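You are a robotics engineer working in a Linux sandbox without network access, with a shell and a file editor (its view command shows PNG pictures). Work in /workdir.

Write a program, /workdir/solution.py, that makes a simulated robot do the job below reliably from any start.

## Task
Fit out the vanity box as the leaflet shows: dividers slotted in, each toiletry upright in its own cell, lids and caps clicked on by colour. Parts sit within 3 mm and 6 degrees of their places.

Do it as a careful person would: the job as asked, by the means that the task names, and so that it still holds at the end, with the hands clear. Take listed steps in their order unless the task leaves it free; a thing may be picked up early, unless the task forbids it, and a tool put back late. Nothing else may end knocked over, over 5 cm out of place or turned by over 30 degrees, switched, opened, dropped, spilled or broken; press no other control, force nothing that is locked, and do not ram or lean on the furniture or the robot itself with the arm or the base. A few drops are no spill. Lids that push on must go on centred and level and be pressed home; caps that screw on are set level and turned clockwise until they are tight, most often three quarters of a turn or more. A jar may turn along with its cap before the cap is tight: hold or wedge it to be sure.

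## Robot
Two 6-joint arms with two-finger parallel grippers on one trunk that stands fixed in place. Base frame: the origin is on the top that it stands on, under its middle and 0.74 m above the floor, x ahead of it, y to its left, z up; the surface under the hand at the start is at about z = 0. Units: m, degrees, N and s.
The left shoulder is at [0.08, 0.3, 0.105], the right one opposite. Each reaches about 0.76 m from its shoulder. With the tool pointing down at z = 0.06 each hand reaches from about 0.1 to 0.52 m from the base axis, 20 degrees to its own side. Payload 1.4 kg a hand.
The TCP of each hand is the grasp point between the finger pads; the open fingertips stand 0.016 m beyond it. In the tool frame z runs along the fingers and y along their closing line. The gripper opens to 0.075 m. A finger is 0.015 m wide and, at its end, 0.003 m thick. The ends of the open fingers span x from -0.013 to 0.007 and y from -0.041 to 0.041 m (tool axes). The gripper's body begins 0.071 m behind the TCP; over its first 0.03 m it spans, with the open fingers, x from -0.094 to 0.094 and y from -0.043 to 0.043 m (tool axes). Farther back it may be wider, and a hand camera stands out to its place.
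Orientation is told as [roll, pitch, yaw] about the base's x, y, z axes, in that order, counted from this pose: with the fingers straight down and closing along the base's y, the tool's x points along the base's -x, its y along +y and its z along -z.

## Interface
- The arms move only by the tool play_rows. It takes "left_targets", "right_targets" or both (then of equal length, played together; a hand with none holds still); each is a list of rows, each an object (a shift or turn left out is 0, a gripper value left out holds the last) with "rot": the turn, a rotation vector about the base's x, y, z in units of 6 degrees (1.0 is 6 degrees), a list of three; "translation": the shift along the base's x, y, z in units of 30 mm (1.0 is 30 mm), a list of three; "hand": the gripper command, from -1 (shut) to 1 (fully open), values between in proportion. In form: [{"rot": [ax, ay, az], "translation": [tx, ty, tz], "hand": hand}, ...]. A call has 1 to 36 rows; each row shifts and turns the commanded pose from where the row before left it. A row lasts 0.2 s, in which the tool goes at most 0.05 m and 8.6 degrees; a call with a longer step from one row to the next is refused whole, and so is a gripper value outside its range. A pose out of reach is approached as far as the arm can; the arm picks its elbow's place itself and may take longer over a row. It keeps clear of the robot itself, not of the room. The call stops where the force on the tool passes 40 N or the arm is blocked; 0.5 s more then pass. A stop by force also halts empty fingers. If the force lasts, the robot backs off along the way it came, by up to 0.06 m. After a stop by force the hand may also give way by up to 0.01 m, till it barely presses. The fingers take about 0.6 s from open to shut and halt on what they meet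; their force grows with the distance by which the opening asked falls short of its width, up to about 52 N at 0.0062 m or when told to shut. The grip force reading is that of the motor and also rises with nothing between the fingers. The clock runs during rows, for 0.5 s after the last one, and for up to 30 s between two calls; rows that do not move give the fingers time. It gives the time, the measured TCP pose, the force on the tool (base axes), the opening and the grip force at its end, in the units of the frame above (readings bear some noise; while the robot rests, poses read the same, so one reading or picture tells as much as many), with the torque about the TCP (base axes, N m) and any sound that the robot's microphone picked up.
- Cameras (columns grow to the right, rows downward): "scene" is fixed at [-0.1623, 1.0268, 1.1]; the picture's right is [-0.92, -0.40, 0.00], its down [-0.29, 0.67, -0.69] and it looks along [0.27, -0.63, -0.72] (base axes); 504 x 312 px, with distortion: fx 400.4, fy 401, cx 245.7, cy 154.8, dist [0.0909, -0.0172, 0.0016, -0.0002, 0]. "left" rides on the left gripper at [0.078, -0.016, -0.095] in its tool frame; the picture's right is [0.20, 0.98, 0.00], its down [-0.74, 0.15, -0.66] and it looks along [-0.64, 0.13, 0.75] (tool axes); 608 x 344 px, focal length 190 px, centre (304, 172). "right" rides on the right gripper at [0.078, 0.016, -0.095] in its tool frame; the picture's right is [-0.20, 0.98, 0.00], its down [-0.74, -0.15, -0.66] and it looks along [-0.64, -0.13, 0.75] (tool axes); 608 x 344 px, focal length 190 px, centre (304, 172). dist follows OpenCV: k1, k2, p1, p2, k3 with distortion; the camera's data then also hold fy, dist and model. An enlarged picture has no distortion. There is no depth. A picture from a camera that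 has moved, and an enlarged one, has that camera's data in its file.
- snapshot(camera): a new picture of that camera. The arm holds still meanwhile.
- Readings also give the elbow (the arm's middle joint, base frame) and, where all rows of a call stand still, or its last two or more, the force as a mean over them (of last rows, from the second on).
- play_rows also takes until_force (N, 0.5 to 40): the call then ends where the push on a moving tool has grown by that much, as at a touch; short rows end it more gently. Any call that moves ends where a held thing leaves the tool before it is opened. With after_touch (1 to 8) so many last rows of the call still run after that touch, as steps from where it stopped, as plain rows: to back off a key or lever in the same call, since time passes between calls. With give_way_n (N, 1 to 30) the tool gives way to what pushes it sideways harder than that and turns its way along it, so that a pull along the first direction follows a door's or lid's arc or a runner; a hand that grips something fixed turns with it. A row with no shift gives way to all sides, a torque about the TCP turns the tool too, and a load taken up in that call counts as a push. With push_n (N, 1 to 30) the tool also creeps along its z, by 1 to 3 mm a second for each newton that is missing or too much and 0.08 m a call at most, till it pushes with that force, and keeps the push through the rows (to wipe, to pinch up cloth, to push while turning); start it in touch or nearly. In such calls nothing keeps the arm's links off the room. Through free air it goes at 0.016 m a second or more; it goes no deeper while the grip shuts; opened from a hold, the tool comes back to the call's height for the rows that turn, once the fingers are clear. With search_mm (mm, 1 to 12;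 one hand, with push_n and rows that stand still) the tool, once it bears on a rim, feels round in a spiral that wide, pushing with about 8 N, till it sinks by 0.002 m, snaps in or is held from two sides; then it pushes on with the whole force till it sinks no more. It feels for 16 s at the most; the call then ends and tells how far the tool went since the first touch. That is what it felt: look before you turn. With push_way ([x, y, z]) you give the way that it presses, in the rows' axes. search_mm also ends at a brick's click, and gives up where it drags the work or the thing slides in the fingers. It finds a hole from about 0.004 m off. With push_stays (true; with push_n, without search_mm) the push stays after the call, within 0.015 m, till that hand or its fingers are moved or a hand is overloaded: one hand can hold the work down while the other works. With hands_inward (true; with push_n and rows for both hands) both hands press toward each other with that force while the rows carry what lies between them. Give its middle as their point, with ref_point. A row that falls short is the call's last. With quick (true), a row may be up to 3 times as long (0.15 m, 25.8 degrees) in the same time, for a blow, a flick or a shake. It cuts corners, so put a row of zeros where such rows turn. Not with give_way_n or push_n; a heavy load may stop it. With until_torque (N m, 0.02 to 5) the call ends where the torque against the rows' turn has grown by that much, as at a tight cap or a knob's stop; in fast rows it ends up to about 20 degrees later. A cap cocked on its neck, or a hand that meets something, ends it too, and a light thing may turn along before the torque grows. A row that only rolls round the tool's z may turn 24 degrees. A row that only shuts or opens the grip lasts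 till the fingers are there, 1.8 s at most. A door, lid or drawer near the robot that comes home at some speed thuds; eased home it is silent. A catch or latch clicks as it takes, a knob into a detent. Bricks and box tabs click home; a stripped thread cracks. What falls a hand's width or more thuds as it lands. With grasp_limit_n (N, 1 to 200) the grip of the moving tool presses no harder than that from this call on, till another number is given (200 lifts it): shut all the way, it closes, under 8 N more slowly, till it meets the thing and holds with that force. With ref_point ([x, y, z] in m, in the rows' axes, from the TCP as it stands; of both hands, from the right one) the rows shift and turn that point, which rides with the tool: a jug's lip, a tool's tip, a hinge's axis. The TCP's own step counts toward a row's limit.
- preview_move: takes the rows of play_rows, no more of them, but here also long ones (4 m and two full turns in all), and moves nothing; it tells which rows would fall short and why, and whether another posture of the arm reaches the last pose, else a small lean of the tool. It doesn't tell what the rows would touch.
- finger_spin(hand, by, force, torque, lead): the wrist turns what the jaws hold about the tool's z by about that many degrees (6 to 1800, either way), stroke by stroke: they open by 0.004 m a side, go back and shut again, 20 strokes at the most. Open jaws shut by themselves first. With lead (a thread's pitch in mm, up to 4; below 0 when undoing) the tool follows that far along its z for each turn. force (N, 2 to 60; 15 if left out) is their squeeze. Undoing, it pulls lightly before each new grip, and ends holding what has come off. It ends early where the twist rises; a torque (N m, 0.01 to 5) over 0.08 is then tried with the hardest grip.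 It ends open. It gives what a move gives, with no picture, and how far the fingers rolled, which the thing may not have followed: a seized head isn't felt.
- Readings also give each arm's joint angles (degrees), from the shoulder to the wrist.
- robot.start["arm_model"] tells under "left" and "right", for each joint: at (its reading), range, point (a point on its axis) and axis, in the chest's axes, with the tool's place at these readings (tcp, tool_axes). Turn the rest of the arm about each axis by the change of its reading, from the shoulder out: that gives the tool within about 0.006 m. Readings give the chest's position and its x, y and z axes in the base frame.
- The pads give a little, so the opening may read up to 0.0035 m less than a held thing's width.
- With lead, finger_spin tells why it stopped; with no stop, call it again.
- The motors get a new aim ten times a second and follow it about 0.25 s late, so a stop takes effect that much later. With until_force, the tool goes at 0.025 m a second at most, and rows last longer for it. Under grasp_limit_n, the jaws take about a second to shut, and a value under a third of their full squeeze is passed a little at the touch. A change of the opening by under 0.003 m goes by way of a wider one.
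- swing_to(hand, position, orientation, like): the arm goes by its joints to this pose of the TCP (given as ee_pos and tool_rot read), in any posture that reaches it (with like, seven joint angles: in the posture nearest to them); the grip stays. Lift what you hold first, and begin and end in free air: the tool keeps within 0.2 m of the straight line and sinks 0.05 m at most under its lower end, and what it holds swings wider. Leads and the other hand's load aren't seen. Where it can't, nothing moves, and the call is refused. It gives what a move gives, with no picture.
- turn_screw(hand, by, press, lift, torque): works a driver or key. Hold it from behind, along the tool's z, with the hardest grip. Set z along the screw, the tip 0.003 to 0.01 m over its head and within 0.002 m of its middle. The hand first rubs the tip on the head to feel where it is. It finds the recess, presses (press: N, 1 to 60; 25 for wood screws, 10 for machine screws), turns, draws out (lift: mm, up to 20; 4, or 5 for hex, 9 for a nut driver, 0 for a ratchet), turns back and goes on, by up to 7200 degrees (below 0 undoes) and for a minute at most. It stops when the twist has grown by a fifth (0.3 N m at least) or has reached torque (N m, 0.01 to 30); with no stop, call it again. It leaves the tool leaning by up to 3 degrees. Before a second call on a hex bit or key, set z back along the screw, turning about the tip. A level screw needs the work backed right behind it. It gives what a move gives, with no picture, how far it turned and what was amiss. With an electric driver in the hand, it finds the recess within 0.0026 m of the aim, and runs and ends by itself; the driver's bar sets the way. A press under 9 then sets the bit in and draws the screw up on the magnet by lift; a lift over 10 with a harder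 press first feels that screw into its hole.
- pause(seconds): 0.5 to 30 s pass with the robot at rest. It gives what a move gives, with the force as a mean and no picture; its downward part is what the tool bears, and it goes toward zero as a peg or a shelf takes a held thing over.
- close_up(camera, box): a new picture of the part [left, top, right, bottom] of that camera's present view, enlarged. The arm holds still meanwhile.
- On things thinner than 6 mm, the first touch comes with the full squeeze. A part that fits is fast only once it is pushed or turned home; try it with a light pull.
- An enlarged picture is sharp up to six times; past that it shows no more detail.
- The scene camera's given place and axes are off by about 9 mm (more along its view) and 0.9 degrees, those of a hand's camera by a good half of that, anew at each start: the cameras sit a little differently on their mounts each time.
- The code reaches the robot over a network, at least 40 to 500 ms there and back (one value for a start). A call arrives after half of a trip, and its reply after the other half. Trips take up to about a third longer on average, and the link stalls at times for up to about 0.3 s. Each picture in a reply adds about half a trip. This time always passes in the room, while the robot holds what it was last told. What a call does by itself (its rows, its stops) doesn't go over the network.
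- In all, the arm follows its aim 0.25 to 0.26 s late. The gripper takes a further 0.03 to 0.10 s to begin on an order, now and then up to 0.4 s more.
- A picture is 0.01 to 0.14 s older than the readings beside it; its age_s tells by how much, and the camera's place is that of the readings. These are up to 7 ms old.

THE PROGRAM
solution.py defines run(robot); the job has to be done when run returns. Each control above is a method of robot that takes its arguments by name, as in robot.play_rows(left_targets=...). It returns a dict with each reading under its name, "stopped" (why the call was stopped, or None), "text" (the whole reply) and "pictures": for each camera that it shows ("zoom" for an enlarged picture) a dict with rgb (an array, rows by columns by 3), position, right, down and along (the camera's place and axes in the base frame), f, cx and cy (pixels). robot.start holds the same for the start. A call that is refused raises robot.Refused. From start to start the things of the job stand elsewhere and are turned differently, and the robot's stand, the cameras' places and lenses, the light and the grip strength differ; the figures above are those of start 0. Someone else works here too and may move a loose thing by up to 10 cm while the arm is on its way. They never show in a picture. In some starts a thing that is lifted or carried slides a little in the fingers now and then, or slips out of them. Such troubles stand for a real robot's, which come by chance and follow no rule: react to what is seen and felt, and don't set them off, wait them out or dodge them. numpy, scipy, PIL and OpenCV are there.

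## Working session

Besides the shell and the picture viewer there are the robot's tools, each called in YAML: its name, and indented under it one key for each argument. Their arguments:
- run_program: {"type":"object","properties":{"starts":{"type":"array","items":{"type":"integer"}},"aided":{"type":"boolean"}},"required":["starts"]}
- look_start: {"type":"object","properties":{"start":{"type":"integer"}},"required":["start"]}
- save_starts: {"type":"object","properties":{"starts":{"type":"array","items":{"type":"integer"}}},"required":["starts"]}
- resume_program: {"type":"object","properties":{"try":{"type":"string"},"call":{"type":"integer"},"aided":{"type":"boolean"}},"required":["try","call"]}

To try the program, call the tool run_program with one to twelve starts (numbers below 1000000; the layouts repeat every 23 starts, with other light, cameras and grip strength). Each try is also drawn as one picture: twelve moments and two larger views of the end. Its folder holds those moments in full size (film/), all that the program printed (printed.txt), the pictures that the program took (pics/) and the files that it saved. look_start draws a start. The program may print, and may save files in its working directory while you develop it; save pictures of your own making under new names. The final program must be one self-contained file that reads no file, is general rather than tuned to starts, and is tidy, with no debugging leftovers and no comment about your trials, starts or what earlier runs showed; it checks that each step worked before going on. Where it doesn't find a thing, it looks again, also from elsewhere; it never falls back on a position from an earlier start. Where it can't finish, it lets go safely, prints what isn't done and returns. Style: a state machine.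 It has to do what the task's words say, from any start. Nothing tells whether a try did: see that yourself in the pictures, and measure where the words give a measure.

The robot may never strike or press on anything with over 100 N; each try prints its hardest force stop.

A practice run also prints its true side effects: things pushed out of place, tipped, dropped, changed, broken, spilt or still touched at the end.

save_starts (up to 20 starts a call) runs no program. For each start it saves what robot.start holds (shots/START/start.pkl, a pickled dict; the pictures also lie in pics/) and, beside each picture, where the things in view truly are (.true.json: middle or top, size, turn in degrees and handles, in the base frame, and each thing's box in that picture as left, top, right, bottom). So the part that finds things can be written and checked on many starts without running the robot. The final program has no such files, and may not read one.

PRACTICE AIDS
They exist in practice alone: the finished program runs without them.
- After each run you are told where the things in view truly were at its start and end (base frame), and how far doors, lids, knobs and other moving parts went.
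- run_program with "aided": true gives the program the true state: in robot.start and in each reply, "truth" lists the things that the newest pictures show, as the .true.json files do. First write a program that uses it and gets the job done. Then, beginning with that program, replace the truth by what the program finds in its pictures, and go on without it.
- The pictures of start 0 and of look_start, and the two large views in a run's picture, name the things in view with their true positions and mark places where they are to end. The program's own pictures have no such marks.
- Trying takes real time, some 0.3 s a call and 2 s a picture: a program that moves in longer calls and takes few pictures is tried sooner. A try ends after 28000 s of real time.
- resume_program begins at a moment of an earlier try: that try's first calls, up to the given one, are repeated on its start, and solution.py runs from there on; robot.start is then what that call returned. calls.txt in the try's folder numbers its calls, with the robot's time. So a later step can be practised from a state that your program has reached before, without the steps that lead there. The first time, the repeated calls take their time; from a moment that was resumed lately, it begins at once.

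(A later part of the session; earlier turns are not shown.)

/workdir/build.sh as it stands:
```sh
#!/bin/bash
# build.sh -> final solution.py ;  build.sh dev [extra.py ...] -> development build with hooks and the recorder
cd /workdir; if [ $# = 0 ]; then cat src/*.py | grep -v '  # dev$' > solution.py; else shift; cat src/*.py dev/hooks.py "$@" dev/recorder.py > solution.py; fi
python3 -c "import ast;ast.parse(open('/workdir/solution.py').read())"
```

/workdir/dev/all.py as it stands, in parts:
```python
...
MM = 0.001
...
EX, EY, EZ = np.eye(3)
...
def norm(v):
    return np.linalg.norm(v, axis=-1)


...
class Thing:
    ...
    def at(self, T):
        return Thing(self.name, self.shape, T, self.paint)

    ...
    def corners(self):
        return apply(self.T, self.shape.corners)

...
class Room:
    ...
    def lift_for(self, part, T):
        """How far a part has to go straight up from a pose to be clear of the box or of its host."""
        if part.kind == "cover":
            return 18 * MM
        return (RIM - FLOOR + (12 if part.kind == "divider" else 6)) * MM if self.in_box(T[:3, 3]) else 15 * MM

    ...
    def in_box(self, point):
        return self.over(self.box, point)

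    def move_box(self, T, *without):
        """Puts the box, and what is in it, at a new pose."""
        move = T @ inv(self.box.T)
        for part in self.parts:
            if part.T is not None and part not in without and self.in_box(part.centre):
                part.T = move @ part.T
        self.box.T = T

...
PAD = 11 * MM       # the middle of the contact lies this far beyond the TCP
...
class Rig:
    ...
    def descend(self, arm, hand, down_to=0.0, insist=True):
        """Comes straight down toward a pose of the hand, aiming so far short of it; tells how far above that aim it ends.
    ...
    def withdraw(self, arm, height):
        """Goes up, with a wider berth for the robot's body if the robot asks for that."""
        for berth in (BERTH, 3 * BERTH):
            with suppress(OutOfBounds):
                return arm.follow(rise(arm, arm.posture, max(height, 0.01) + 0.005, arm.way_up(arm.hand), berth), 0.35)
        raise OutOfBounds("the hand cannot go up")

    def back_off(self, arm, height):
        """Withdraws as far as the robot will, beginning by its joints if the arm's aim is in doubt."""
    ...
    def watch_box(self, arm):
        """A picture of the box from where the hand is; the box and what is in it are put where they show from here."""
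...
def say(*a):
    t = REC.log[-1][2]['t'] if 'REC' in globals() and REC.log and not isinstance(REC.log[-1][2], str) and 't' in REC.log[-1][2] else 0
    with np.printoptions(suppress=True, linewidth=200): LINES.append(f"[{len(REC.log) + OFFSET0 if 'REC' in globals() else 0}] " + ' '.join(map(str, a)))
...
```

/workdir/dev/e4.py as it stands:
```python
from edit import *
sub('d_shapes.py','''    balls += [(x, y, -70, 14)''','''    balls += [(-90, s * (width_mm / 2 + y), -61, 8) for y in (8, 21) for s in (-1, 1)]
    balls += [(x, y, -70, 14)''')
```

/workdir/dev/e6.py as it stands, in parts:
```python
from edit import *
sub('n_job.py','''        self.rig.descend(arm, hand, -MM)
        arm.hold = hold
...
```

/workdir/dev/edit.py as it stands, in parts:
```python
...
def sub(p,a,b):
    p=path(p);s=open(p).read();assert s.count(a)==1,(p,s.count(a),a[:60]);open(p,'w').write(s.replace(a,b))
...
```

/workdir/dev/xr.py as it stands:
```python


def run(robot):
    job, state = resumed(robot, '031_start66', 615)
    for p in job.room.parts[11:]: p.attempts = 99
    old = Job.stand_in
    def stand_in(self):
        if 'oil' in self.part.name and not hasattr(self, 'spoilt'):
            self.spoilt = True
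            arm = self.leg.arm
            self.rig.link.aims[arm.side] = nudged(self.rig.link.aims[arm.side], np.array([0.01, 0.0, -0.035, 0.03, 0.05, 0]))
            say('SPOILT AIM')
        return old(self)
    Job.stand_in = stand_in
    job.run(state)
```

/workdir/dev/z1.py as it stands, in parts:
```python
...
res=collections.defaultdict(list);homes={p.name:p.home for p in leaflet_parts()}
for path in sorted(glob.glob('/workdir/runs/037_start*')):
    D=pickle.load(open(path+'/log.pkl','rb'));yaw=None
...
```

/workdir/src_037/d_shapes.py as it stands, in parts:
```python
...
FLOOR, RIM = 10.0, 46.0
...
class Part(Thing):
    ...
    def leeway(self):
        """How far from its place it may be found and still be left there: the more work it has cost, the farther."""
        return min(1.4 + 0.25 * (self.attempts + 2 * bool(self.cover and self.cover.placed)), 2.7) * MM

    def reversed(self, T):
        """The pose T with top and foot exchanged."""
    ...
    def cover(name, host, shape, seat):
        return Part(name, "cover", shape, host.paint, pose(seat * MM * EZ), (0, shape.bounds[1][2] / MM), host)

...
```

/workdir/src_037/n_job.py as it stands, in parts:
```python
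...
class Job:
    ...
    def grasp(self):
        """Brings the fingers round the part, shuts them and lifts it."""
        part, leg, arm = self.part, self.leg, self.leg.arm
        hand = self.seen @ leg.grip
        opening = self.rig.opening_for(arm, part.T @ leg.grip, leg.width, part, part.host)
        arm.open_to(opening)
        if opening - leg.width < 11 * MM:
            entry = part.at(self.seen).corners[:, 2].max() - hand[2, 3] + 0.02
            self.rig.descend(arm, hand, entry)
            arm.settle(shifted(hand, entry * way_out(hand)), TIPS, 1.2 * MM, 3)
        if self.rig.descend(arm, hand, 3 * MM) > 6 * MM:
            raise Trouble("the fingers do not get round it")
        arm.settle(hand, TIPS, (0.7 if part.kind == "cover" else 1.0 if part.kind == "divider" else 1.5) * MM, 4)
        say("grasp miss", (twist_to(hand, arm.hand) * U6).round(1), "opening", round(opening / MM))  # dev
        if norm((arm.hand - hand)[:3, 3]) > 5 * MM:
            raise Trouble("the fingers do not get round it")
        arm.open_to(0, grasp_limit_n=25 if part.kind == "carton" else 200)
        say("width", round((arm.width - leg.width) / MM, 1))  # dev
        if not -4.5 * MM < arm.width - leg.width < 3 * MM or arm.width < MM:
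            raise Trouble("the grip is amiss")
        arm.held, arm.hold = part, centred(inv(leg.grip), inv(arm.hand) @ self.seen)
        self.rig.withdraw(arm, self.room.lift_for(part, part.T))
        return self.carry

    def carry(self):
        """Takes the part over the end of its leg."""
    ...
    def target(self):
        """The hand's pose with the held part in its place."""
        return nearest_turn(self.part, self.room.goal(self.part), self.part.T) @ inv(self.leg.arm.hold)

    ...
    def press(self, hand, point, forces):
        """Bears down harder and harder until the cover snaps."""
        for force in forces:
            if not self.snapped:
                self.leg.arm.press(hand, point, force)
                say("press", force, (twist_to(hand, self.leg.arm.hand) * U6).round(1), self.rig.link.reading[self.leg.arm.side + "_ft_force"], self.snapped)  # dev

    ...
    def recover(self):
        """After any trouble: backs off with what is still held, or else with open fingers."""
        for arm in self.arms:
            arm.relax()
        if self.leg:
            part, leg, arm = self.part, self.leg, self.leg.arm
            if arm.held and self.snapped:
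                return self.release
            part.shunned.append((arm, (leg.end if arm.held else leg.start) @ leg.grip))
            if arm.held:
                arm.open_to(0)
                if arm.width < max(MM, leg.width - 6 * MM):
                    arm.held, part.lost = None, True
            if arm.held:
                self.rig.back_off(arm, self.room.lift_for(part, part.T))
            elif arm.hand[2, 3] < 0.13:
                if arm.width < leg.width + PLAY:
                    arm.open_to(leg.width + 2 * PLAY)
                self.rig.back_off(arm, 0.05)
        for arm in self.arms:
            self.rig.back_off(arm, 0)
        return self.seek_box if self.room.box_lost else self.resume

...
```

View /workdir/runs/038_start85/film.png

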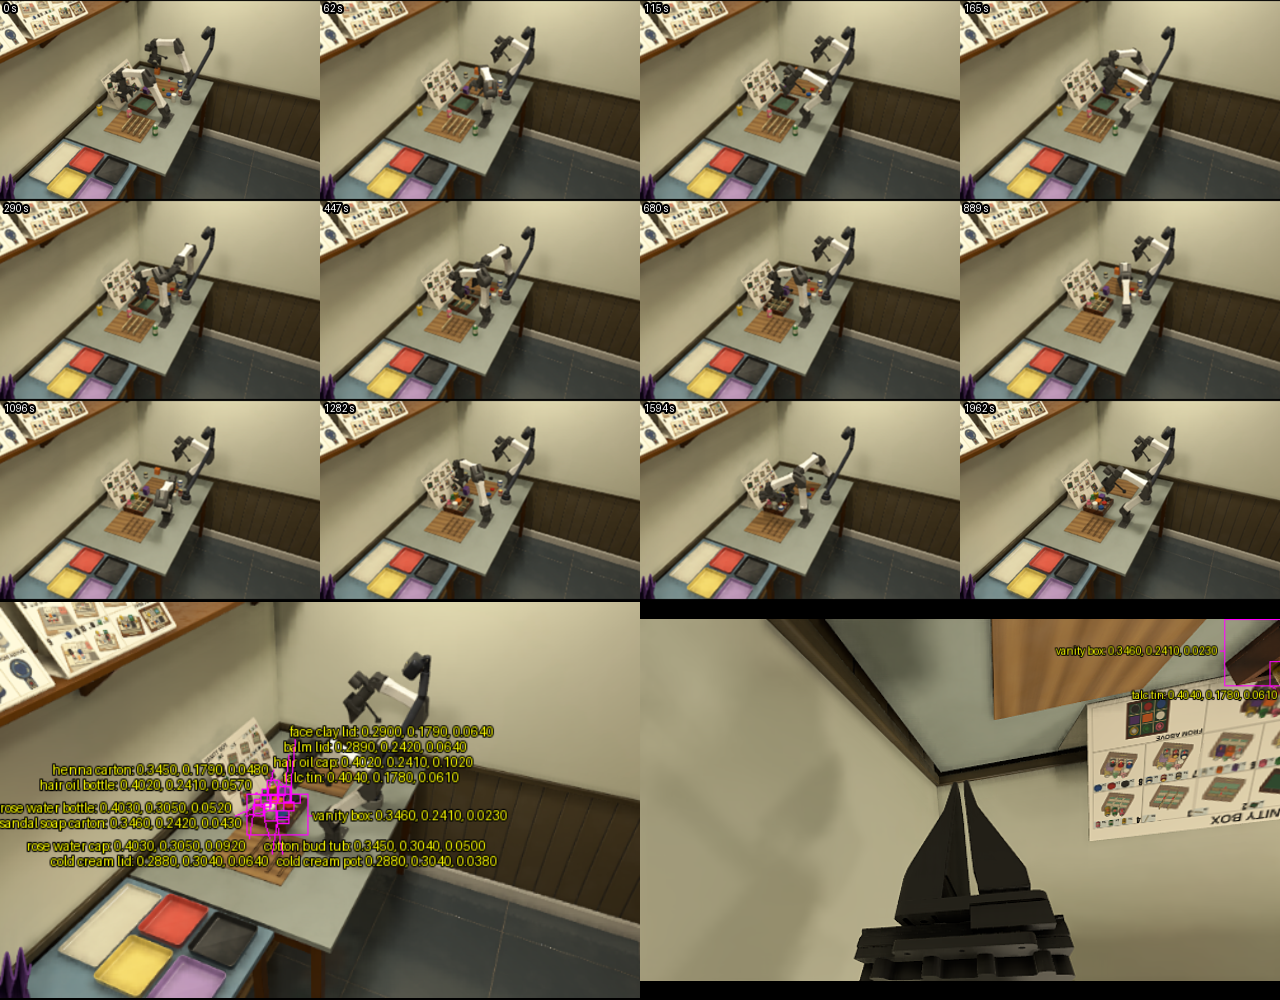

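```bash
cd /workdir/dev && grep -v drift ../runs/038_start85/say.txt | awk -F'[][]' '$2>=255 && $2<=375' | cut -c1-190; cat y4.py
```

```text
[259] grasp miss [-0.5  0.4 -0.1  0.5  0.  -0.2] opening 23
[260] width -0.7
[262] == carry t=508
[264] == slot_in t=514
[267] register 0.83/5568 [-0.3  1.6  0.9 -0.2 -0.  -0.1]
[268] register 0.78/2985 [-3.9 -0.2  0.7  0.  -0.1 -0.6]
[268] held ['0.86/1705'] [ 1.9 -0.3 -2.4  0.5 -0.3 -0.2]
[276] line up 41 [-0.3  1.1 -0.  -0.3 -0.6  0.1]
[277] register 0.84/4933 [-0.  -1.4 -0.5 -0.1 -0.1 -0.2]
[278] register 0.73/2305 [-3.2  1.5  0.9  0.1 -0.1 -0.3]
[278] held ['0.87/1832'] [-0.1  0.   0.1 -0.1 -0.  -0. ]
[282] line up 38 [-0.2  0.1  0.   0.3 -0.6 -0.2]
[286] line up 34 [-0.6  0.4  1.3  0.6 -0.4  0.1]
[290] register 0.86/2197 [-3.4  1.5  0.7  0.2 -0.  -0.3]
[290] held ['0.89/871'] [-0.9  0.6  0.3 -1.5 -2.1  0.1]
[290] lowered 24 [12.2 10.2] [ 0.4 -0.5 11.3  0.5  1.1 -0. ]
[292] register 0.87/2204 [-3.3  1.5  0.7  0.2 -0.  -0.3]
[292] held ['0.88/837'] [ 0.   0.1  0.6 -0.5  0.  -0. ]
[292] lowered 12 [12.1  8.1] [ 0.3 -0.2 10.9  0.2  0.4 -0. ]
[296] register 0.90/2323 [-3.4  1.4  0.9  0.2 -0.1 -0.3]
[296] held ['0.76/681'] [ 0.  -0.2 -1.9  0.2  2.4 -0.8]
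[296] lowered -2 [-0.9  1.1] [-0.3  0.2 -1.  -0.2 -0.   0. ]
[296] == release t=553
[300] == check t=559
[302] register 0.82/4853 [ 0.   0.5  0.2  0.2  0.1 -0. ]
[304] register 0.91/2612 [-3.3  0.9  1.5 -0.1 -0.1 -0.3]
[305] inspect ['0.77/2415']
[305] check True [ 0.7  1.3  0.1  2.4 -0.3 -0.2] TRUE [-0.4  0.7 -0. ]
[305] == choose t=560
[305] == approach t=560
[305] short divider left final [4.8 1.4 1.4] lean 8 [-2.  0. 32.]
[310] recognise ['0.69/1145/0.09/t4']
[310] off plan [-1.3  1.   0.5  1.7 -0.2 -0.1]
[310] == grasp t=572
[315] grasp miss [ 0.6  0.  -0.4 -0.  -0.1  0.6] opening 23
[316] width -0.7
[318] == carry t=584
[320] == slot_in t=586
[323] register 0.12/5662 [ -0.1 -13.2  -0.8   2.9  -0.5  -0. ]
[323] TROUBLE the box is not where it was
[323] == recover t=592
[326] == seek_box t=597
[329] == resume t=603
[329] == replan t=603
[329] == carry t=603
[333] == slot_in t=613
[336] register 0.12/6072 [  3.9   5.4 -10.2  -0.7   2.2  -1.7]
[336] TROUBLE the box is not where it was
[336] == recover t=620
[339] == seek_box t=625
[342] == resume t=628
[342] == replan t=628
[342] == carry t=628
[346] == slot_in t=640
[349] register 0.84/5492 [ 3.6 -2.5 -0.5 -0.1 -0.2 -0.2]
[350] register 0.80/3326 [-1.4  0.1  0.7  0.2 -0.2 -0.1]
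[350] held ['0.88/1865'] [-0.9 -0.3 -0.2  0.4  0.2 -0.2]
[352] line up 41 [-0.3  0.4  0.5  0.1  0.1  0.1]
[353] register 0.82/5225 [ 0.4 -0.1 -0.4 -0.   0.  -0. ]
[354] register 0.83/2886 [-1.5  0.4  1.2  0.1 -0.1 -0.1]
[354] held ['0.83/1745'] [ 0.  -0.1 -0.   0.1  0.1 -0. ]
[355] line up 38 [-0.   0.2  0.  -0.2  0.2  0.1]
[356] line up 34 [ 0.3  0.1  0.4 -0.2  0.1  0.1]
[358] register 0.82/2835 [-2.   0.2  1.4  0.1 -0.1 -0.1]
[358] held ['0.91/855'] [-0.6  0.4 -0.3 -0.6 -0.2  0.1]
[358] lowered 24 [24.3 23.7] [-0.8 -0.8 23.6 -0.3 -0.2 -0.1]
[360] register 0.83/2684 [-2.1  0.2  1.3  0.1 -0.1 -0.1]
[360] held ['0.93/784'] [ 0.2 -0.   0.3 -0.1  0.1  0.1]
[360] lowered 12 [11.2 11.6] [-0.6 -0.2 11.3 -0.2 -0.   0.1]
[364] register 0.77/2700 [-2.8  0.3  0.4  0.3 -0.3 -0.2]
[364] held ['0.72/728'] [-1.   0.1 -0.9 -0.3 -0.7  0.2]
[364] lowered -2 [0.7 0.2] [-0.6 -0.6 -0.6  0.1  0.4 -0.1]
[364] == release t=663
[368] == check t=669
[370] register 0.80/5000 [ 0.7  0.7 -0.8  0.1  0.   0.3]
[372] register 0.76/3055 [-5.1 -0.7  1.8  0.1 -0.3 -0.6]
[373] inspect ['0.76/1761']
[373] check True [ 0.2  0.4 -0.2 -0.1  0.1  0.1] TRUE [-0.5  1.  -0. ]
[373] == choose t=670
[373] == approach t=670
[373] rose water bottle left final [4.4 0.8 1.4] lean 8 [-2.  0. 51.]
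from core import *
D=pickle.load(open('/workdir/runs/%s/log.pkl'%sys.argv[1],'rb'))
for i in range(int(sys.argv[2])-1,int(sys.argv[3])):
    n,k,r,_=D['log'][i]
    if isinstance(r,str) or not r.get('truth'): print(i+1,n);continue
    tr=r['truth'];tr=tr['things'] if isinstance(tr,dict) else tr
    print(i+1,n,[(t['name'][:10],t['centre'],t.get('tilt')) for t in tr if any(x in t['name'] for x in sys.argv[4:])])
```

```bash
cd /workdir/dev && grep -h -B4 "sticks" ../runs/0{24,26,31,37,38}_start*/say.txt | grep -E "lowered|sticks" | cut -c1-150; echo; grep -h -A0 -E "check (True|False)" ../runs/03[178]_start*/say.txt > /dev/null; for f in ../runs/03[178]_start*/say.txt; do grep -v drift $f | awk '/divider (left|right)/{d=1} /(bottle|tin) (left|right)/{d=0} d&&/check (True|False)/{print}' ; done | awk '{print}' | sed 's/.*check //' | tr -d '[]' | awk '{s=sqrt($2*$2+$3*$3); t=sqrt($5*$5+$6*$6); if(s>0.9||t>1.0||$4>0.9||$4<-0.9) print; n++} END{print n}'; python3 y4.py 038_start85 303 305 "short div" box
```

```text
[170] lowered 24 [36.  13.4] [ 0.   0.5 25.4 -0.1 -0.1 -0.1]
[170] TROUBLE it sticks in its slots
[233] lowered 24 [17.6 36. ] [ 1.3 -0.1 25.  -0.5  0.4  0.4]
[233] TROUBLE it sticks in its slots
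[126] lowered 24 [36.7  9.7] [-0.   0.5 21.8  0.2 -0.2  0.2]
[126] TROUBLE it sticks in its slots
[250] lowered 24 [36.1  7.8] [-0.4  0.7 22.8  0.2  0.3  0.2]
[250] TROUBLE it sticks in its slots
[289] lowered 24 [36.5  9.7] [-0.8  1.1 21.8  0.4 -0.   0. ]
[289] TROUBLE it sticks in its slots
[129] lowered 24 [34.7 22.2] [-0.2  0.6 24.1  0.1  0.3  0.2]
[129] TROUBLE it sticks in its slots
[216] lowered 24 [37.  15.2] [ 0.7  1.2 24.4  0.1  0.2  0.1]
[216] TROUBLE it sticks in its slots
[183] lowered 24 [15.3 36.6] [ 0.5 -0.6 25.2 -0.9  0.4  0.1]
[183] TROUBLE it sticks in its slots

True  0.7  1.3  0.1  2.4 -0.3 -0.2 TRUE -0.4  0.7 -0. 
97
303 close_up [('vanity box', [0.315, 0.206, 0.023], 0), ('short divi', [0.318, 0.237, 0.027], 0), ('short divi', [0.313, 0.175, 0.027], 0)]
304 close_up [('vanity box', [0.315, 0.206, 0.023], 0), ('short divi', [0.318, 0.237, 0.027], 0), ('short divi', [0.313, 0.175, 0.027], 0)]
305 close_up [('vanity box', [0.315, 0.206, 0.023], 0), ('short divi', [0.318, 0.237, 0.027], 0), ('short divi', [0.313, 0.175, 0.027], 0)]
```

```bash
cd /workdir && cat src/l_grasps.py; grep -h "lowered" runs/03[178]_start*/say.txt | sed 's/.*lowered //' | tr -d '[]' | awk '$1==24{ if($6<20||$6>28) print; n++} END{print n}'
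```

```text
# ---------------------------------------------------------------- grips, and routes from grip to grip

PAD = 11 * MM       # the middle of the contact lies this far beyond the TCP
PLAY = 2.5 * MM     # the least that each finger stands off a part before and after a grip
LEG_COST = 2.0
LEANS = (0, 8, 16, 25, 35, 45, 55, 70, 90, 110, 125, 135, 145, 160)


@lru_cache(maxsize=None)
def grips_of(part):
    """The ways to hold a part: the hand's poses in the part's frame, the widths, and what each way costs."""
    low, high = part.band
    heights = [h for h in high - np.array((2.5, 4, 5.5, 7, 10, 13) if part.kind == "cover" else (4, 8, 13, 20, 30)) if h > low + 3]
    sides, offsets = (0, 90) if part.kind == "carton" else (0,), (0, 14, 45, 58, 70) if part.kind == "divider" else (0,)
    line = np.arange(low, high)[:, None] * MM * EZ
    balls, radii = hand_balls("left", 0)
    grips = []
    for side, lean, x, h in itertools.product(sides, np.unique([LEANS, np.negative(LEANS)]), np.unique([offsets, np.negative(offsets)]), heights):
        R = spin(2, side * DEG) @ spin(1, -lean * DEG) @ DOWN
        grip = pose(np.array([x, 0, h]) * MM - PAD * R[:, 2], R)
        across, _, along = apply(inv(grip), line + x * MM * EX).T / MM
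        contact = np.sum((np.abs(along - 2) < 14) & (across < 7) & (across > -17 + 0.8 * along))
        tips = apply(grip, FINGERTIP)[:, 2].min()
        if part.kind == "cover" and abs(lean) < 60 and tips < 0.8 * MM:
            continue
        if contact >= 6 and (part.shape.distance(apply(grip, balls[radii > 0])) - radii[radii > 0]).min() > 5 * MM:
            grips.append((grip, np.abs(R[:, 1]) @ part.size, 14 / contact + abs(x) / 30 + (min(abs(lean), 60) / 40) ** 2))
    return tuple(map(np.array, zip(*grips)))


def turns_of(part):
    """The turns about its own axis that leave a part the same."""
    return pose(R=spin(2, np.arange(0, 360, 12 if part.round else 180) * DEG))


def way_out(hand):
    """Upward, but within the plane of the fingers."""
    return unit(EZ - hand[..., :3, 1] * hand[..., 2:3, 1])


def hand_gap(arm, hands, width, obstacles):
    """How far the hand stays from the obstacles at its poses and on the way out from them."""
    centres, radii = hand_balls(arm.side, round(width / MM))
    return np.min([gaps(apply(shifted(hands, up * way_out(hands)), centres), radii, obstacles) for up in (0, 0.02, 0.045)], 0)


class Stop:
    """A pose of a part at which a hand may take it or leave it, and what that costs each arm with each grip."""

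    def __init__(self, part, T, room, arms, grips):
        self.poses, lift = T @ turns_of(part), room.lift_for(part, T)
        self.costs = np.full((len(arms), len(grips[0]), len(self.poses)), np.inf)
        hands = self.poses @ grips[0][:, None]
        things = room.obstacles(part, part.host, *room.boards)
        loose = [thing for thing in things if thing in room.parts and thing.kind != "divider"]
        wanted = (hands[..., 2, 2] < -0.42) & (np.abs(hands[..., 2, 1]) < 0.45)
        for (a, arm), width in itertools.product(enumerate(arms), np.unique(grips[1])):
            g, t = np.nonzero(wanted & (grips[1] == width)[:, None])
            ends = shifted(hands[g, t], np.array([-3 * MM, lift])[:, None, None] * way_out(hands[g, t]))
            spare = arm.room(arm.posture_for(ends)).min(0)
            g, t, spare = (x[spare > 1.5 * DEG] for x in (g, t, spare))
            if len(g):
                postures, opening = arm.posture_for(hands[g, t]), width + 2 * PLAY
                others = things + arms[1 - a].body(RESTS[-1], opening, 15 * MM)
                below, berth = clearance(arm, postures, room.boards, opening), own_clearance(arm, postures, opening + PLAY)
                links = gaps(apply(arm.base, link_balls(arm.side, postures))[:, 3:], LINK_RADII[3:] + 8 * MM, others)
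                beside = np.minimum(hand_gap(arm, hands[g, t], opening, [thing for thing in others if thing not in loose]), links)
                apart = hand_gap(arm, hands[g, t], opening, loose)
                cost = (grips[2][g] + 4 * DEG / spare + 2 * np.maximum(0, 1 - postures[:, 2] / (70 * DEG))
                        + 4 * hands[g, t, 2, 1] ** 2 + 0.5 * (1 + hands[g, t, 2, 2]) + 8 * np.maximum(0, 1 - berth / (25 * MM)) ** 2
                        + 1.2 * MM / np.maximum(below, 1e-6) + 2.5 * MM / np.maximum(beside, 1e-6) + (4.5 * MM / np.maximum(apart, 1e-6)) ** 1.5)
                for off in (twist_to(hands[g, t], tried) for who, tried in part.shunned if who is arm):
                    cost += np.exp(-(norm(off[:, :3]) / 0.04) ** 2) * (1 + 3 * np.exp(-(norm(off[:, 3:]) / (30 * DEG)) ** 2))
                self.costs[a, g, t] = np.where((below > 0.9 * MM) & (np.minimum(beside, apart) > 0.8 * MM) & (berth > -5 * MM), cost, np.inf)
        self.cost = self.costs.min(2)


class Leg:
    """One carry of a part: which arm, which grip, and the part's poses at both ends."""

    def __init__(self, arms, grips, start, end, final):
        a, g = np.unravel_index((start.cost + end.cost).argmin(), start.cost.shape)
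        self.arm, self.final, self.grip, self.width = arms[a], final, grips[0][g], grips[1][g]
        self.start, self.end = (stop.poses[stop.costs[a, g].argmin()] for stop in (start, end))


def free_places(part, room, arms):
    """Roomy places on the table or a board: some within easy reach of each arm, some of both."""
    (x0, y0), (x1, y1) = room.table
    points = np.array([(x, y, 0.0) for x in np.arange(x0 + 0.05, x1 - 0.05, 0.015) for y in np.arange(y0 + 0.06, y1 - 0.06, 0.015)])
    space = np.min([thing.distance(points + 0.011 * EZ) for thing in room.obstacles(part, *room.boards)], 0)
    for board in room.boards:
        edge = np.max(np.abs(apply(inv(board.T), points)[:, :2]) - board.shape.bounds[1][:2], 1)
        points[edge < 0, 2] = BOARD_TOP * MM
        space = np.minimum(space, np.abs(edge) + 0.012)
    space = np.minimum(space, room.boards[0].distance(points + 0.011 * EZ))
    ease = np.array([-np.abs(norm(points - shoulder_axis(arm.side)) - 0.38) for arm in arms])
    places = []
    for merit in (*ease, ease.min(0)):
        merit = np.where(space > 0.6 * part.reach + 0.016, np.minimum(space, 0.085) + 0.35 * merit, -np.inf)
        for _ in range(3):
            best = points[merit.argmax()]
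            if merit.max() > -np.inf and all(norm(best - place) > 0.04 for place in places):
                places.append(best)
            merit[norm(points - best) < 0.09] = -np.inf
    return places


def plan_leg(part, room, arms, direct=True):
    """The first carry of the cheapest route to a part's place, with up to two stops on the table for a new grip.

    If an arm holds the part already, the route begins with that grip. There is no carry if there is no route.
    """
    def link(a, b):
        return (a.cost + b.cost).min() + LEG_COST

    def stop_on(place, R, above=0.0):
        return Stop(part, grounded(part, place[None], R[None], place[2:] + above)[0], room, arms, grips)

    grips, holder = grips_of(part), next((arm for arm in arms if arm.held), None)
    if holder:
        grips = [np.concatenate([each, [extra]]) for each, extra in zip(grips, (inv(holder.hold), holder.width + 2 * MM, 0))]
    start, end = (Stop(part, T, room, arms, grips) for T in (part.T, room.goal(part)))
    if holder:
        start.cost = np.full_like(start.cost, np.inf)
        start.cost[arms.index(holder), -1] = 0
    routes, least = [(link(start, end) if direct else np.inf, end)], start.cost.min() + end.cost.min() + 2 * LEG_COST
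    if routes[0][0] > least + 3 and part.kind != "divider":
        upright = [spin(2, yaw * DEG) for yaw in ((0,) if part.round else (0, 45, 90, 135))]
        lying = [spin(2, yaw * DEG) @ spin(0, np.pi / 2) for yaw in range(0, 360, 45)]
        topples = part.kind == "cover" and part.T[2, 2] < -0.5 and part.size[2] > 0.6 * part.size[0]
        places, stops, others = free_places(part, room, arms), [], room.obstacles(part, *room.boards)
        for rests in (upright, lying):
            for R, place in itertools.product(rests, places):
                corners = apply(grounded(part, place[None], R[None], place[2:]), part.shape.corners)
                if gaps(corners, np.zeros(corners.shape[1]), others)[0] > 8 * MM:
                    rest = stop_on(place, R)
                    stops.append((stop_on(place, R @ spin(0, 18 * DEG), MM) if topples and rests is lying else rest, rest))
            onward = [link(rest, end) for _, rest in stops]
            for (drop, rest), ahead in zip(stops, onward):
                ahead = min(ahead, *(link(rest, again) + more for (again, _), more in zip(stops, onward)))
                routes.append((link(start, drop) + (min(ahead, 30) if holder else ahead), drop))
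            if min(cost for cost, _ in routes) < least + 9:
                break
    cost, first = min(routes, key=lambda route: route[0])
    if cost == np.inf:
        return None
    leg = Leg(arms, grips, start, first, first is end)
    leg.note = cost, start.cost.min(), end.cost.min()  # dev
    return leg
24 20.  19.7  0.7  1.2 19.3  0.8 -0.2  0.3
24 16.5 17.5 -0.   0.2 17.1  0.1  0.1 -0.1
24 12.2 10.2  0.4 -0.5 11.3  0.5  1.1 -0. 
102
```

```bash
cd /workdir/dev && sed -i 's/037_start\*/038_start*/' z1.py && python3 z1.py | tail -18; grep -h "lowered -2" ../runs/03[178]_start*/say.txt | sed 's/.*lowered //' | tr -d '[]' | awk '{m=($2>$3)?$2:$3; if(m>1.3) print; n++} END{print n}'; grep -E "review (henna|rose|talc)" ../runs/038_start{78,79,82,83}/say.txt | cut -c13-170
```

```text
start85 [0.28 0.5  0.09]
rose water bottle    true [ 0.  -0.1] [0.6 0.8] max 1.8 true-seen [0.5 0.1] [0.4 0.4]
hair oil bottle      true [-0.5 -0.1] [0.4 0.4] max 1.4 true-seen [0.2 0.1] [0.5 0.3]
talc tin             true [0.1 0. ] [0.5 0.7] max 1.4 true-seen [ 0.3 -0. ] [0.5 0.5]
cotton bud tub       true [-0.4  0.2] [0.6 0.6] max 1.3 true-seen [0.2 0. ] [0.3 0.2]
sandal soap carton   true [-0.6  0. ] [0.5 0.5] max 1.5 true-seen [-0.1  0.2] [0.4 0.3]
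henna carton         true [-0.7 -0.1] [0.4 0.8] max 1.9 true-seen [-0.3  0.3] [0.8 0.8]
cold cream pot       true [-0.5 -0.3] [0.7 0.8] max 1.6 true-seen [-0.3 -0.3] [0.3 0.3]
balm pot             true [-0.3  0. ] [0.7 0.5] max 1.6 true-seen [-0.2 -0. ] [0.4 0.2]
face clay pot        true [0.2 0.1] [0.7 0.6] max 1.4 true-seen [-0.1 -0.1] [0.3 0.2]
[[-0.4 -0.5 -0.4 -0.8]
 [-0.7 -0.8 -1.1 -0.1]
 [-0.6 -0.2 -0.2 -0.2]
 [-0.4 -0.5 -0.2  0.4]
 [-0.5 -0.3 -1.1  0.2]
 [-0.6 -1.1 -0.5 -1.8]
 [-0.3 -1.1 -0.4  0.6]
 [ 1.   1.2 -1.4  0.5]]
-2  2.1 -0.3 -0.7 -0.3 -1.1  0.   0.   0. 
-2 1.5 0.9 -1.2 -0.1 -1.5  0.   0.4 -0.1
-2 1.7 0.4 -1.2  0.1 -3.1  0.2  0.4 -0. 
-2 2. 0. -1.2 -0.8 -1.9 -0.1  0.4 -0. 
-2 1.6 0.3 -1.  -0.6 -1.2  0.3 -0.1 -0.1
97
start78/say.txt:[1002] review rose water bottle True [-0.   0.9  0.1  0.3 -0.  -0. ] TRUE [-0.1  0.8 -4. ]
start78/say.txt:[1002] review talc tin True [-0.6 -0.7  0.4  0.  -0.  -0. ] TRUE [ 2.1 -0.7 -0. ]
start78/say.txt:[1002] review henna carton True [-0.4 -0.5 -0.4  0.1 -0.1  0. ] TRUE [ 1.1 -0.8  0. ]
start79/say.txt:[1097] review rose water bottle True [ 0.2  0.1 -0.2  0.  -0.   0. ] TRUE [ 0.4  0.7 -4. ]
start79/say.txt:[1097] review talc tin True [-0.6 -0.1  0.5  0.3 -0.   0. ] TRUE [ 0.   0.7 -0. ]
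start79/say.txt:[1109] review henna carton False [ 2.6  0.8 -1.2 -0.2  0.1  0.3] TRUE [1.4 0.9 0. ]
start79/say.txt:[1174] review rose water bottle True [ 0.2  0.  -0.   0.  -0.1  0. ] TRUE [ 0.4  0.7 -4. ]
start79/say.txt:[1174] review talc tin True [-0.7 -0.6  0.6 -0.  -0.3  0. ] TRUE [ 0.   0.7 -0. ]
start79/say.txt:[1174] review henna carton True [-0.7 -0.8 -0.4 -0.2  0.1  0.3] TRUE [-0.8  0.9  0. ]
start82/say.txt:[968] review rose water bottle True [-0.4 -1.1  0.5  0.1 -0.1 -0. ] TRUE [ 2.   1.2 -4. ]
start82/say.txt:[968] review talc tin True [ 0.4  0.8  0.3  0.2 -0.1 -0. ] TRUE [ 0.1  0.8 -0. ]
start82/say.txt:[968] review henna carton True [-0.5 -0.3 -0.7  0.1 -0.2 -0.1] TRUE [-0.  -1.2  0. ]
start83/say.txt:[919] review rose water bottle True [-0.3 -1.1  0.5 -0.2 -0.   0. ] TRUE [-1.4  1.6 -4. ]
start83/say.txt:[919] review talc tin True [ 0.3  0.4  0.1 -0.   0.1 -0. ] TRUE [-0.7 -0.4 -0. ]
start83/say.txt:[919] review henna carton True [-0.6 -1.1 -1.   0.4  0.4  0.2] TRUE [ 0.   2.5 -0. ]
```

```bash
cd /workdir/dev && grep -v drift ../runs/038_start80/say.txt | awk -F'[][]' '$2>=622 && $2<=665' | cut -c1-230; python3 y4.py 038_start80 634 644 "cold cream pot" | cut -c1-150; grep -v drift ../runs/038_start81/say.txt | awk -F'[][]' '$2>=675 && $2<=720' | cut -c1-230; python3 y4.py 038_start81 690 700 "henna" | cut -c1-150
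```

```text
[624] line up 1 [0.  0.4 0.3 0.6 0.1 0.8]
[624] == release t=912
[627] == check t=917
[629] register 0.66/2899 [-0.2 -0.3  0.2 -0.  -0.1 -0.1]
[631] register 0.74/2663 [-0.3 -1.9 -0.3  0.1 -0.1 -0.1]
[632] inspect ['0.66/1507']
[632] check True [-0.4 -0.4  0.1  0.1 -0.   0.6] TRUE [ 0.   0.2 -0. ]
[632] == choose t=918
[632] == approach t=918
[632] cold cream pot left final [11.1  0.8  3.3] lean 55 [-9.  0. 49.]
[637] recognise ['0.63/1236/0.08/t1', '0.64/1218/0.19/t1', '0.22/672/0.27/t90', '0.63/1217/0.20/t1', '0.51/904/0.11/t178', '0.68/1216/0.15/t0', '0.69/1217/0.29/t0', '0.24/831/0.08/t90', '0.70/1224/0.22/t0', '0.53/908/0.10/t180']
[637] off plan [ 4.4  2.8 -0.5  1.2  0.9  0. ]
[637] == grasp t=932
[641] TROUBLE the fingers do not get round it
[641] == recover t=938
[643] == resume t=940
[643] == choose t=940
[643] == approach t=940
[643] cold cream pot right  [10.4  0.8  3.3] lean 0 [ 0.  0. 28.]
[648] recognise ['0.73/1732/0.18/t1', '0.27/894/0.21/t109', '0.14/1163/0.35/t62', '0.72/1736/0.20/t1', '0.77/1734/0.16/t1', '0.23/810/0.22/t90', '0.23/828/0.21/t90', '0.77/1735/0.19/t1']
[648] off plan [-5.1 -0.2  1.1 -0.6  0.6  0. ]
[648] == grasp t=962
[652] grasp miss [-0.4 -1.  -1.3  0.2  0.8 -0.1] opening 65
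[653] width -1.0
[655] == carry t=972
[658] == set_down t=982
[659] held ['0.71/1561'] [-0.6 -0.1  0.6 -0.6 -0.  -0. ]
[664] set down 2 [ 0.3  0.3  2.8  0.1 -0.1 -0. ]
634 play_rows [('cold cream', [0.361, -0.314, 0.036], 0)]
635 preview_move [('cold cream', [0.361, -0.314, 0.036], 0)]
636 play_rows [('cold cream', [0.361, -0.314, 0.036], 0)]
637 close_up [('cold cream', [0.361, -0.314, 0.036], 0)]
638 play_rows [('cold cream', [0.361, -0.314, 0.036], 0)]
639 preview_move [('cold cream', [0.361, -0.314, 0.036], 0)]
640 play_rows [('cold cream', [0.361, -0.314, 0.036], 0)]
641 play_rows [('cold cream', [0.361, -0.314, 0.036], 0)]
642 preview_move [('cold cream', [0.361, -0.314, 0.036], 0)]
643 play_rows [('cold cream', [0.361, -0.314, 0.036], 0)]
644 preview_move [('cold cream', [0.361, -0.314, 0.036], 0)]
[679] register 0.81/2794 [-0.4  0.6  0.2  0.1 -0.1  0.2]
[681] line up 1 [-0.2 -0.3 -0.3 -0.3 -0.2  0.9]
[681] == release t=977
[684] == check t=981
[686] register 0.80/1923 [ 0.5 -0.6  0.2  0.1 -0.  -0.2]
[688] register 0.88/3869 [-0.3 -0.7 -1.8 -0.1  0.1  0.1]
[689] inspect ['0.84/1691']
[689] check True [-0.2 -0.6 -0.   0.4  0.1  0.6] TRUE [ 0.3  1.  -0. ]
[689] == choose t=982
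[689] == approach t=982
[689] henna carton right final [6.8 1.5 1.9] lean 35 [-0. -6. 72.]
[694] recognise ['0.94/1346/0.72/t8', '0.42/1332/0.58/t8', '0.33/1458/0.35/t25', '0.52/822/0.62/t95', '0.64/915/0.39/t67', '0.25/1058/0.42/t85', '0.46/1368/0.50/t1', '0.47/1362/0.50/t1', '0.44/1295/0.22/t1', '0.45/845/0.56/t90', '
[694] ink [0.2051 0.0409] [12 12]
[694] off plan [-3.6 -0.3  0.3  0.3  0.6 -0.4]
[694] == grasp t=992
[697] TROUBLE the fingers do not get round it
[697] == recover t=997
[699] == resume t=999
[699] == choose t=999
[699] == approach t=999
[699] henna carton right final [8.6 2.6 1.9] lean 35 [-6.  0. 72.]
[702] recognise ['1.00/872/0.71/t8', '0.33/1437/0.53/t13', '1.00/875/0.71/t8', '0.54/908/0.55/t68', '0.24/1025/0.49/t96', '0.25/1098/0.50/t89', '0.48/949/0.53/t1', '0.29/1495/0.52/t1', '0.47/944/0.54/t1', '0.45/883/0.53/t90', '0.2
[702] ink [] [0 0]
[702] off plan [ 1.   1.5  0.4 -0.6 -0.3  0.4]
[702] == grasp t=1004
[706] grasp miss [-0.1  0.8  3.  -0.1 -0.1 -0. ] opening 61
[707] width -1.0
[709] == carry t=1013
[711] == stand_in t=1020
[714] register 0.80/3739 [ 0.4 -0.  -1.2 -0.3 -0.  -0.1]
[716] register 0.87/3623 [-0.7 -0.9 -2.3 -0.2  0.2  0. ]
[717] held ['0.78/1950'] [-1.1 -2.   0.2  1.3 -0.5 -0.8]
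[720] line up 39 [ 0.3 -0.9 -1.  -0.   0.2 -0.4]
690 preview_move [('henna cart', [0.533, -0.303, 0.042], 8)]
691 play_rows [('henna cart', [0.533, -0.303, 0.042], 8)]
692 preview_move [('henna cart', [0.533, -0.303, 0.042], 8)]
693 play_rows [('henna cart', [0.533, -0.303, 0.042], 8)]
694 close_up [('henna cart', [0.533, -0.303, 0.042], 8)]
695 play_rows [('henna cart', [0.533, -0.303, 0.042], 8)]
696 preview_move [('henna cart', [0.533, -0.303, 0.042], 8)]
697 play_rows [('henna cart', [0.533, -0.303, 0.042], 8)]
698 preview_move [('henna cart', [0.533, -0.303, 0.042], 8)]
699 play_rows [('henna cart', [0.533, -0.303, 0.042], 8)]
700 preview_move [('henna cart', [0.533, -0.303, 0.042], 8)]
```

```bash
cd /workdir/dev && cat y2.py; python3 y2.py 038_start80 638 643 | cut -c1-260;  python3 y2.py 038_start81 695 699 | cut -c1-260; awk -F'[][]' '$2>=637 && $2<=643 {f=1} $2>643{f=0} f' ../runs/038_start80/say.txt | grep drift; awk -F'[][]' '$2>=694 && $2<=699 {f=1} $2>699 && !/drift/{f=0} f' ../runs/038_start81/say.txt | grep drift | head -4
```

```text
from rp import *
D=load(sys.argv[1]);off=D.get('offset',0)
for c in range(int(sys.argv[2]),int(sys.argv[3])+1):
    n,k,r,_=D['log'][c-1-off]
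    if isinstance(r,str): print(c,n,'REFUSED',r);continue
    if n=='preview_move': print(c,n,list(k),r['text'][:150].replace('\n',' ') if 'short' in r['text'] else '');continue
    if 'left_ee_pos' not in r: print(c,n,k.get('camera'));continue
    s=[x for x in SIDES if x+'_targets' in k]
    s=s[0] if s else k.get('camera',k.get('hand'))
    print(c,n[:5],s[0],len(k.get(s+'_targets',[])),np.round(np.array(r[s+'_ee_pos'])*1000),np.round(r[s+'_joint angles']),np.round(r[s+'_ft_force']),round(r[s+'_width']*1000),r.get('heard') or '',(r['stopped'] or '')[:100])
638 play_ l 1 [ 357. -314.  116.] [65. 59.  0. 37. 24. 93.  1.] [ 2. -3.  2.] 65  
639 preview_move ['left_targets'] 
640 play_ l 8 [ 359. -310.   78.] [64. 60.  0. 42. 21. 93.  0.] [-1.  4. -0.] 65  
641 play_ l 2 [ 361. -310.   79.] [64. 61.  0. 41. 21. 92.  0.] [-4.  9. -1.] 65  
642 preview_move ['left_targets'] 
643 play_ l 7 [ 362. -310.  129.] [64. 57.  0. 40. 22. 92.  1.] [  8. -16.   2.] 65  
695 play_ r 1 [ 536. -308.  111.] [ -6.  43.   0.  48.  74.  67. -40.] [-2.  2. -3.] 68  
696 preview_move ['right_targets'] 
697 play_ r 10 [ 538. -307.   85.] [ -5.  38.   0.  63.  60.  67. -40.] [ 8. -2.  2.] 68  
698 preview_move ['right_targets'] 
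699 play_ r 9 [ 540. -309.  134.] [ -6.  41.   0.  47.  74.  67. -40.] [-7.  2. -4.] 68  
      drift l [  1.1   0.8 -12.7   0.8   0.9  -0.2]  z-1.0 q3 41
      drift l [ 1.5  0.6 -2.7 -0.   0.6 -0.3]  z-1.0 q3 40
      drift l [ 3.6  0.4 -3.  -0.3  0.4 -0.1]  z1.0 q3 39
      drift l [ 1.6 -0.7 -0.8 -0.4 -0.1 -0.1]  z-1.0 q3 112
      drift r [-1.9  0.2 -1.3  0.   0.   0. ]  z-1.0 q3 102
      drift r [-2.1  1.3 -0.7  0.2  0.3  0.3]  z-1.0 q3 64
      drift r [-0.9  2.  -1.   0.3  0.2  0.1]  z1.0 q3 47
      drift r [-0.8  1.3 -1.3  0.1  0.2  0.2]  z1.0 q3 38
```

```bash
cd /workdir/dev && cat edit.py && cat > e1.py <<'E'
from edit import *
sub('d_shapes.py','''        """How far from its place it may be found and still be left there: the more work it has cost, the farther."""
        return min(1.4 + 0.25 * (self.attempts + 2 * bool(self.cover and self.cover.placed)), 2.7) * MM
''','''        """How far from its place it may be found and still be left there: the more work it has cost, the farther."""
        work = self.attempts + 2 * bool(self.cover and self.cover.placed)
        return (2.7 if self.kind == "divider" else min(1.4 + 0.25 * work, 2.7)) * MM
''')
sub('n_job.py','''        self.rig.withdraw(arm, self.room.lift_for(part, part.T))
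        return self.carry

''','''        if self.wedged():
            return self.release
        self.rig.withdraw(arm, self.room.lift_for(part, part.T))
        return self.carry

    def wedged(self):
        """Whether a held divider takes the box along when it is drawn up a little; if so, it is pushed home instead."""
        part, arm, room = self.part, self.leg.arm, self.room
        if part.kind != "divider" or not room.in_box(part.centre) or part.corners[:, 2].min() > RIM * MM:
            return False
        start, before = arm.hand, room.box.at(room.box.T)
        self.rig.back_off(arm, 0.01)
        with suppress(BoxLost):
            self.rig.watch_box(arm)
            say("box moved", norm(room.box.corners - before.corners).max().round(4))  # dev
            if norm(room.box.corners - before.corners).max() < 7 * MM:
                return False
        room.move_box(before.T, part)
        self.rig.descend(arm, start, 0, False)
        arm.press(self.target(), PAD * EZ, 12)
        say("wedged")  # dev
        return True

''')
sub('n_job.py','''            if arm.held:
                self.rig.back_off(arm, self.room.lift_for(part, part.T))
''','''            if arm.held and self.wedged():
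                return self.release
            if arm.held:
                self.rig.back_off(arm, self.room.lift_for(part, part.T))
''')
E
python3 e1.py; cat ../res.sh
```

```text
def path(p): return '/workdir/src/'+p+('' if p.endswith('.py') else '.py')
def sub(p,a,b):
    p=path(p);s=open(p).read();assert s.count(a)==1,(p,s.count(a),a[:60]);open(p,'w').write(s.replace(a,b))
def cut(p,a,b,new):
    p=path(p);s=open(p).read();i=s.index(a);j=s.index(b,i) if b else len(s);open(p,'w').write(s[:i]+new+s[j:])
#!/bin/bash
# res.sh FOLDER CALL [stop after part index] [state] -> dev build that resumes there
cat > /workdir/dev/xr.py <<EOT


def run(robot):
    job, state = resumed(robot, '$1', $2)
    for p in job.room.parts[${3:-99}:]: p.attempts = 99
    job.run(getattr(job, '${4:-none}', state))
EOT
/workdir/build.sh dev /workdir/dev/xr.py
```

```bash
cd /workdir && ./res.sh 038_start85 305 4; grep "== slot_in" runs/038_start79/say.txt
```

```text
[104] == slot_in t=226
[159] == slot_in t=281
[190] == slot_in t=314
[242] == slot_in t=372
[293] == slot_in t=430
```

resume_program:
  try: "038_start85"
  call: 305
  aided: true

```text
start 85: the program ran to its end; ended at 709 s after 93 calls; force stops 0; side effects: none; picture: runs/039_start85/film.png
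truly, at the start (base frame, m): vanity box middle [0.315, 0.206, 0.023], turned -95.0 degrees; long divider middle [0.163, 0.485, 0.025], turned -90.0 degrees; short divider middle [0.263, 0.485, 0.025], turned -90.0 degrees; long divider middle [0.213, 0.485, 0.025], turned -90.0 degrees; short divider middle [0.313, 0.485, 0.025], turned -90.0 degrees; rose water bottle middle [0.351, 0.393, 0.05], turned -92.0 degrees; hair oil bottle middle [0.073, 0.488, 0.047], turned -119.0 degrees; talc tin middle [0.589, 0.465, 0.051], turned -84.0 degrees; cotton bud tub middle [0.101, 0.039, 0.04], turned 92.0 degrees; sandal soap carton middle [0.432, -0.335, 0.033], turned 179.0 degrees; henna carton middle [0.37, 0.043, 0.042], turned -95.0 degrees; cold cream pot middle [0.135, -0.214, 0.036], turned -126.0 degrees; balm pot middle [0.079, -0.074, 0.028], turned 136.0 degrees; face clay pot middle [0.508, -0.222, 0.028], turned 60.0 degrees; cold cream lid middle [0.175, -0.025, 0.015], turned -90.0 degrees; balm lid middle [0.175, -0.115, 0.015], turned -90.0 degrees
truly, at the end (base frame, m): vanity box middle [0.355, 0.193, 0.023], turned -92.0 degrees; long divider middle [0.383, 0.192, 0.027], turned 88.0 degrees; short divider middle [0.356, 0.224, 0.027], turned 178.0 degrees; long divider middle [0.326, 0.194, 0.027], turned 88.0 degrees; short divider middle [0.354, 0.162, 0.027], turned 178.0 degrees; rose water bottle middle [0.351, 0.393, 0.05], turned -92.0 degrees; hair oil bottle middle [0.073, 0.488, 0.047], turned -119.0 degrees; talc tin middle [0.589, 0.465, 0.051], turned -84.0 degrees; cotton bud tub middle [0.101, 0.039, 0.04], turned 92.0 degrees; sandal soap carton middle [0.432, -0.335, 0.033], turned 179.0 degrees; henna carton middle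 [0.37, 0.043, 0.042], turned -95.0 degrees; balm pot middle [0.079, -0.074, 0.028], turned 136.0 degrees; face clay pot middle [0.508, -0.222, 0.028], turned 60.0 degrees; rose water cap middle [0.26, -0.241, 0.018], turned -59.0 degrees; cold cream lid middle [0.175, -0.025, 0.015], turned -90.0 degrees; balm lid middle [0.175, -0.115, 0.015], turned -90.0 degrees
slot_in, short divider: the box is not where it was
slot_in, short divider: the box is not where it was
Not done: rose water bottle, hair oil bottle, talc tin, hair oil cap, rose water cap, cotton bud tub, sandal soap carton, henna carton, cold cream pot, balm pot, face clay pot, cold cream lid, balm lid, face clay lid
calls 93 pics 19 real 285 cpu 20 MB 199
```

```bash
cd /workdir/dev && grep -v drift ../runs/039_start85/say.txt | head -32 | cut -c1-170; python3 y4.py 039_start85 10 24 "short div" box | cut -c1-200
```

```text
[305] == approach t=560
[305] short divider left final [4.8 1.4 1.4] lean 8 [-2.  0. 32.]
[310] recognise ['0.68/1140/0.08/t4']
[310] off plan [-1.8  1.1  0.4  1.6 -0.1 -0.1]
[310] == grasp t=572
[317] grasp miss [-0.5  0.1  0.3 -0.1 -0.6  0.1] opening 23
[318] width -0.7
[320] register 0.84/4149 [ 0.6  0.8 -3.2 -1.1 -0.3 -0.2]
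[320] box moved 0.0065
[322] == carry t=589
[324] == slot_in t=592
[327] register 0.13/6066 [ -3.8   1.9 -16.4   0.8  -0.4  -1.5]
[327] TROUBLE the box is not where it was
[327] == recover t=596
[330] == seek_box t=601
[339] == resume t=619
[339] == replan t=619
[339] == carry t=619
[343] == slot_in t=628
[346] register 0.28/5497 [-5.1 13.5 -1.3  0.3 -0.2 -3. ]
[346] TROUBLE the box is not where it was
[346] == recover t=634
[349] == seek_box t=639
[352] == resume t=643
[352] == replan t=643
[352] == carry t=643
[356] == slot_in t=653
[359] register 0.82/5742 [ 1.2 -0.1 -1.4  0.3 -0.2 -0.2]
[360] register 0.62/3158 [-1.8  3.2  5.3 -1.2  0.1 -0.2]
[360] held ['0.90/1986'] [-1.  -0.4 -0.2  0.5  0.3 -0.2]
[368] line up 41 [ 0.2  0.8  0.1 -0.3 -0.1 -0. ]
[369] register 0.80/5159 [ 0.3 -0.3 -0.3 -0.1  0.   0.1]
10 play_rows [('vanity box', [0.315, 0.206, 0.023], 0), ('short divi', [0.318, 0.237, 0.027], 0), ('short divi', [0.313, 0.175, 0.027], 0)]
11 play_rows [('vanity box', [0.315, 0.206, 0.023], 0), ('short divi', [0.318, 0.237, 0.027], 0), ('short divi', [0.313, 0.175, 0.027], 0)]
12 play_rows [('vanity box', [0.315, 0.206, 0.023], 0), ('short divi', [0.318, 0.237, 0.027], 0), ('short divi', [0.313, 0.175, 0.027], 0)]
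13 play_rows [('vanity box', [0.315, 0.206, 0.023], 0), ('short divi', [0.318, 0.237, 0.027], 0), ('short divi', [0.313, 0.175, 0.027], 2)]
14 play_rows [('vanity box', [0.314, 0.206, 0.025], 1), ('short divi', [0.317, 0.238, 0.03], 1), ('short divi', [0.312, 0.175, 0.031], 3)]
15 snapshot [('vanity box', [0.314, 0.206, 0.025], 1), ('short divi', [0.317, 0.238, 0.03], 1), ('short divi', [0.312, 0.175, 0.031], 3)]
16 preview_move [('vanity box', [0.314, 0.206, 0.025], 1), ('short divi', [0.317, 0.238, 0.03], 1), ('short divi', [0.312, 0.175, 0.031], 3)]
17 play_rows [('vanity box', [0.314, 0.206, 0.063], 2), ('short divi', [0.316, 0.237, 0.067], 2), ('short divi', [0.31, 0.174, 0.075], 3)]
18 preview_move [('vanity box', [0.314, 0.206, 0.062], 2), ('short divi', [0.316, 0.237, 0.067], 2), ('short divi', [0.311, 0.174, 0.075], 3)]
19 play_rows [('vanity box', [0.314, 0.203, 0.073], 4), ('short divi', [0.317, 0.235, 0.075], 4), ('short divi', [0.311, 0.173, 0.089], 1)]
20 preview_move [('vanity box', [0.314, 0.203, 0.073], 4), ('short divi', [0.317, 0.235, 0.075], 4), ('short divi', [0.311, 0.173, 0.089], 1)]
21 play_rows [('vanity box', [0.314, 0.203, 0.071], 4), ('short divi', [0.317, 0.235, 0.073], 4), ('short divi', [0.311, 0.173, 0.089], 1)]
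22 close_up [('vanity box', [0.314, 0.203, 0.071], 4), ('short divi', [0.317, 0.235, 0.073], 4), ('short divi', [0.311, 0.173, 0.089], 1)]
23 play_rows [('vanity box', [0.314, 0.203, 0.071], 4), ('short divi', [0.317, 0.235, 0.073], 4), ('short divi', [0.311, 0.173, 0.089], 1)]
24 preview_move [('vanity box', [0.314, 0.203, 0.071], 4), ('short divi', [0.317, 0.235, 0.073], 5), ('short divi', [0.311, 0.173, 0.089], 1)]
```

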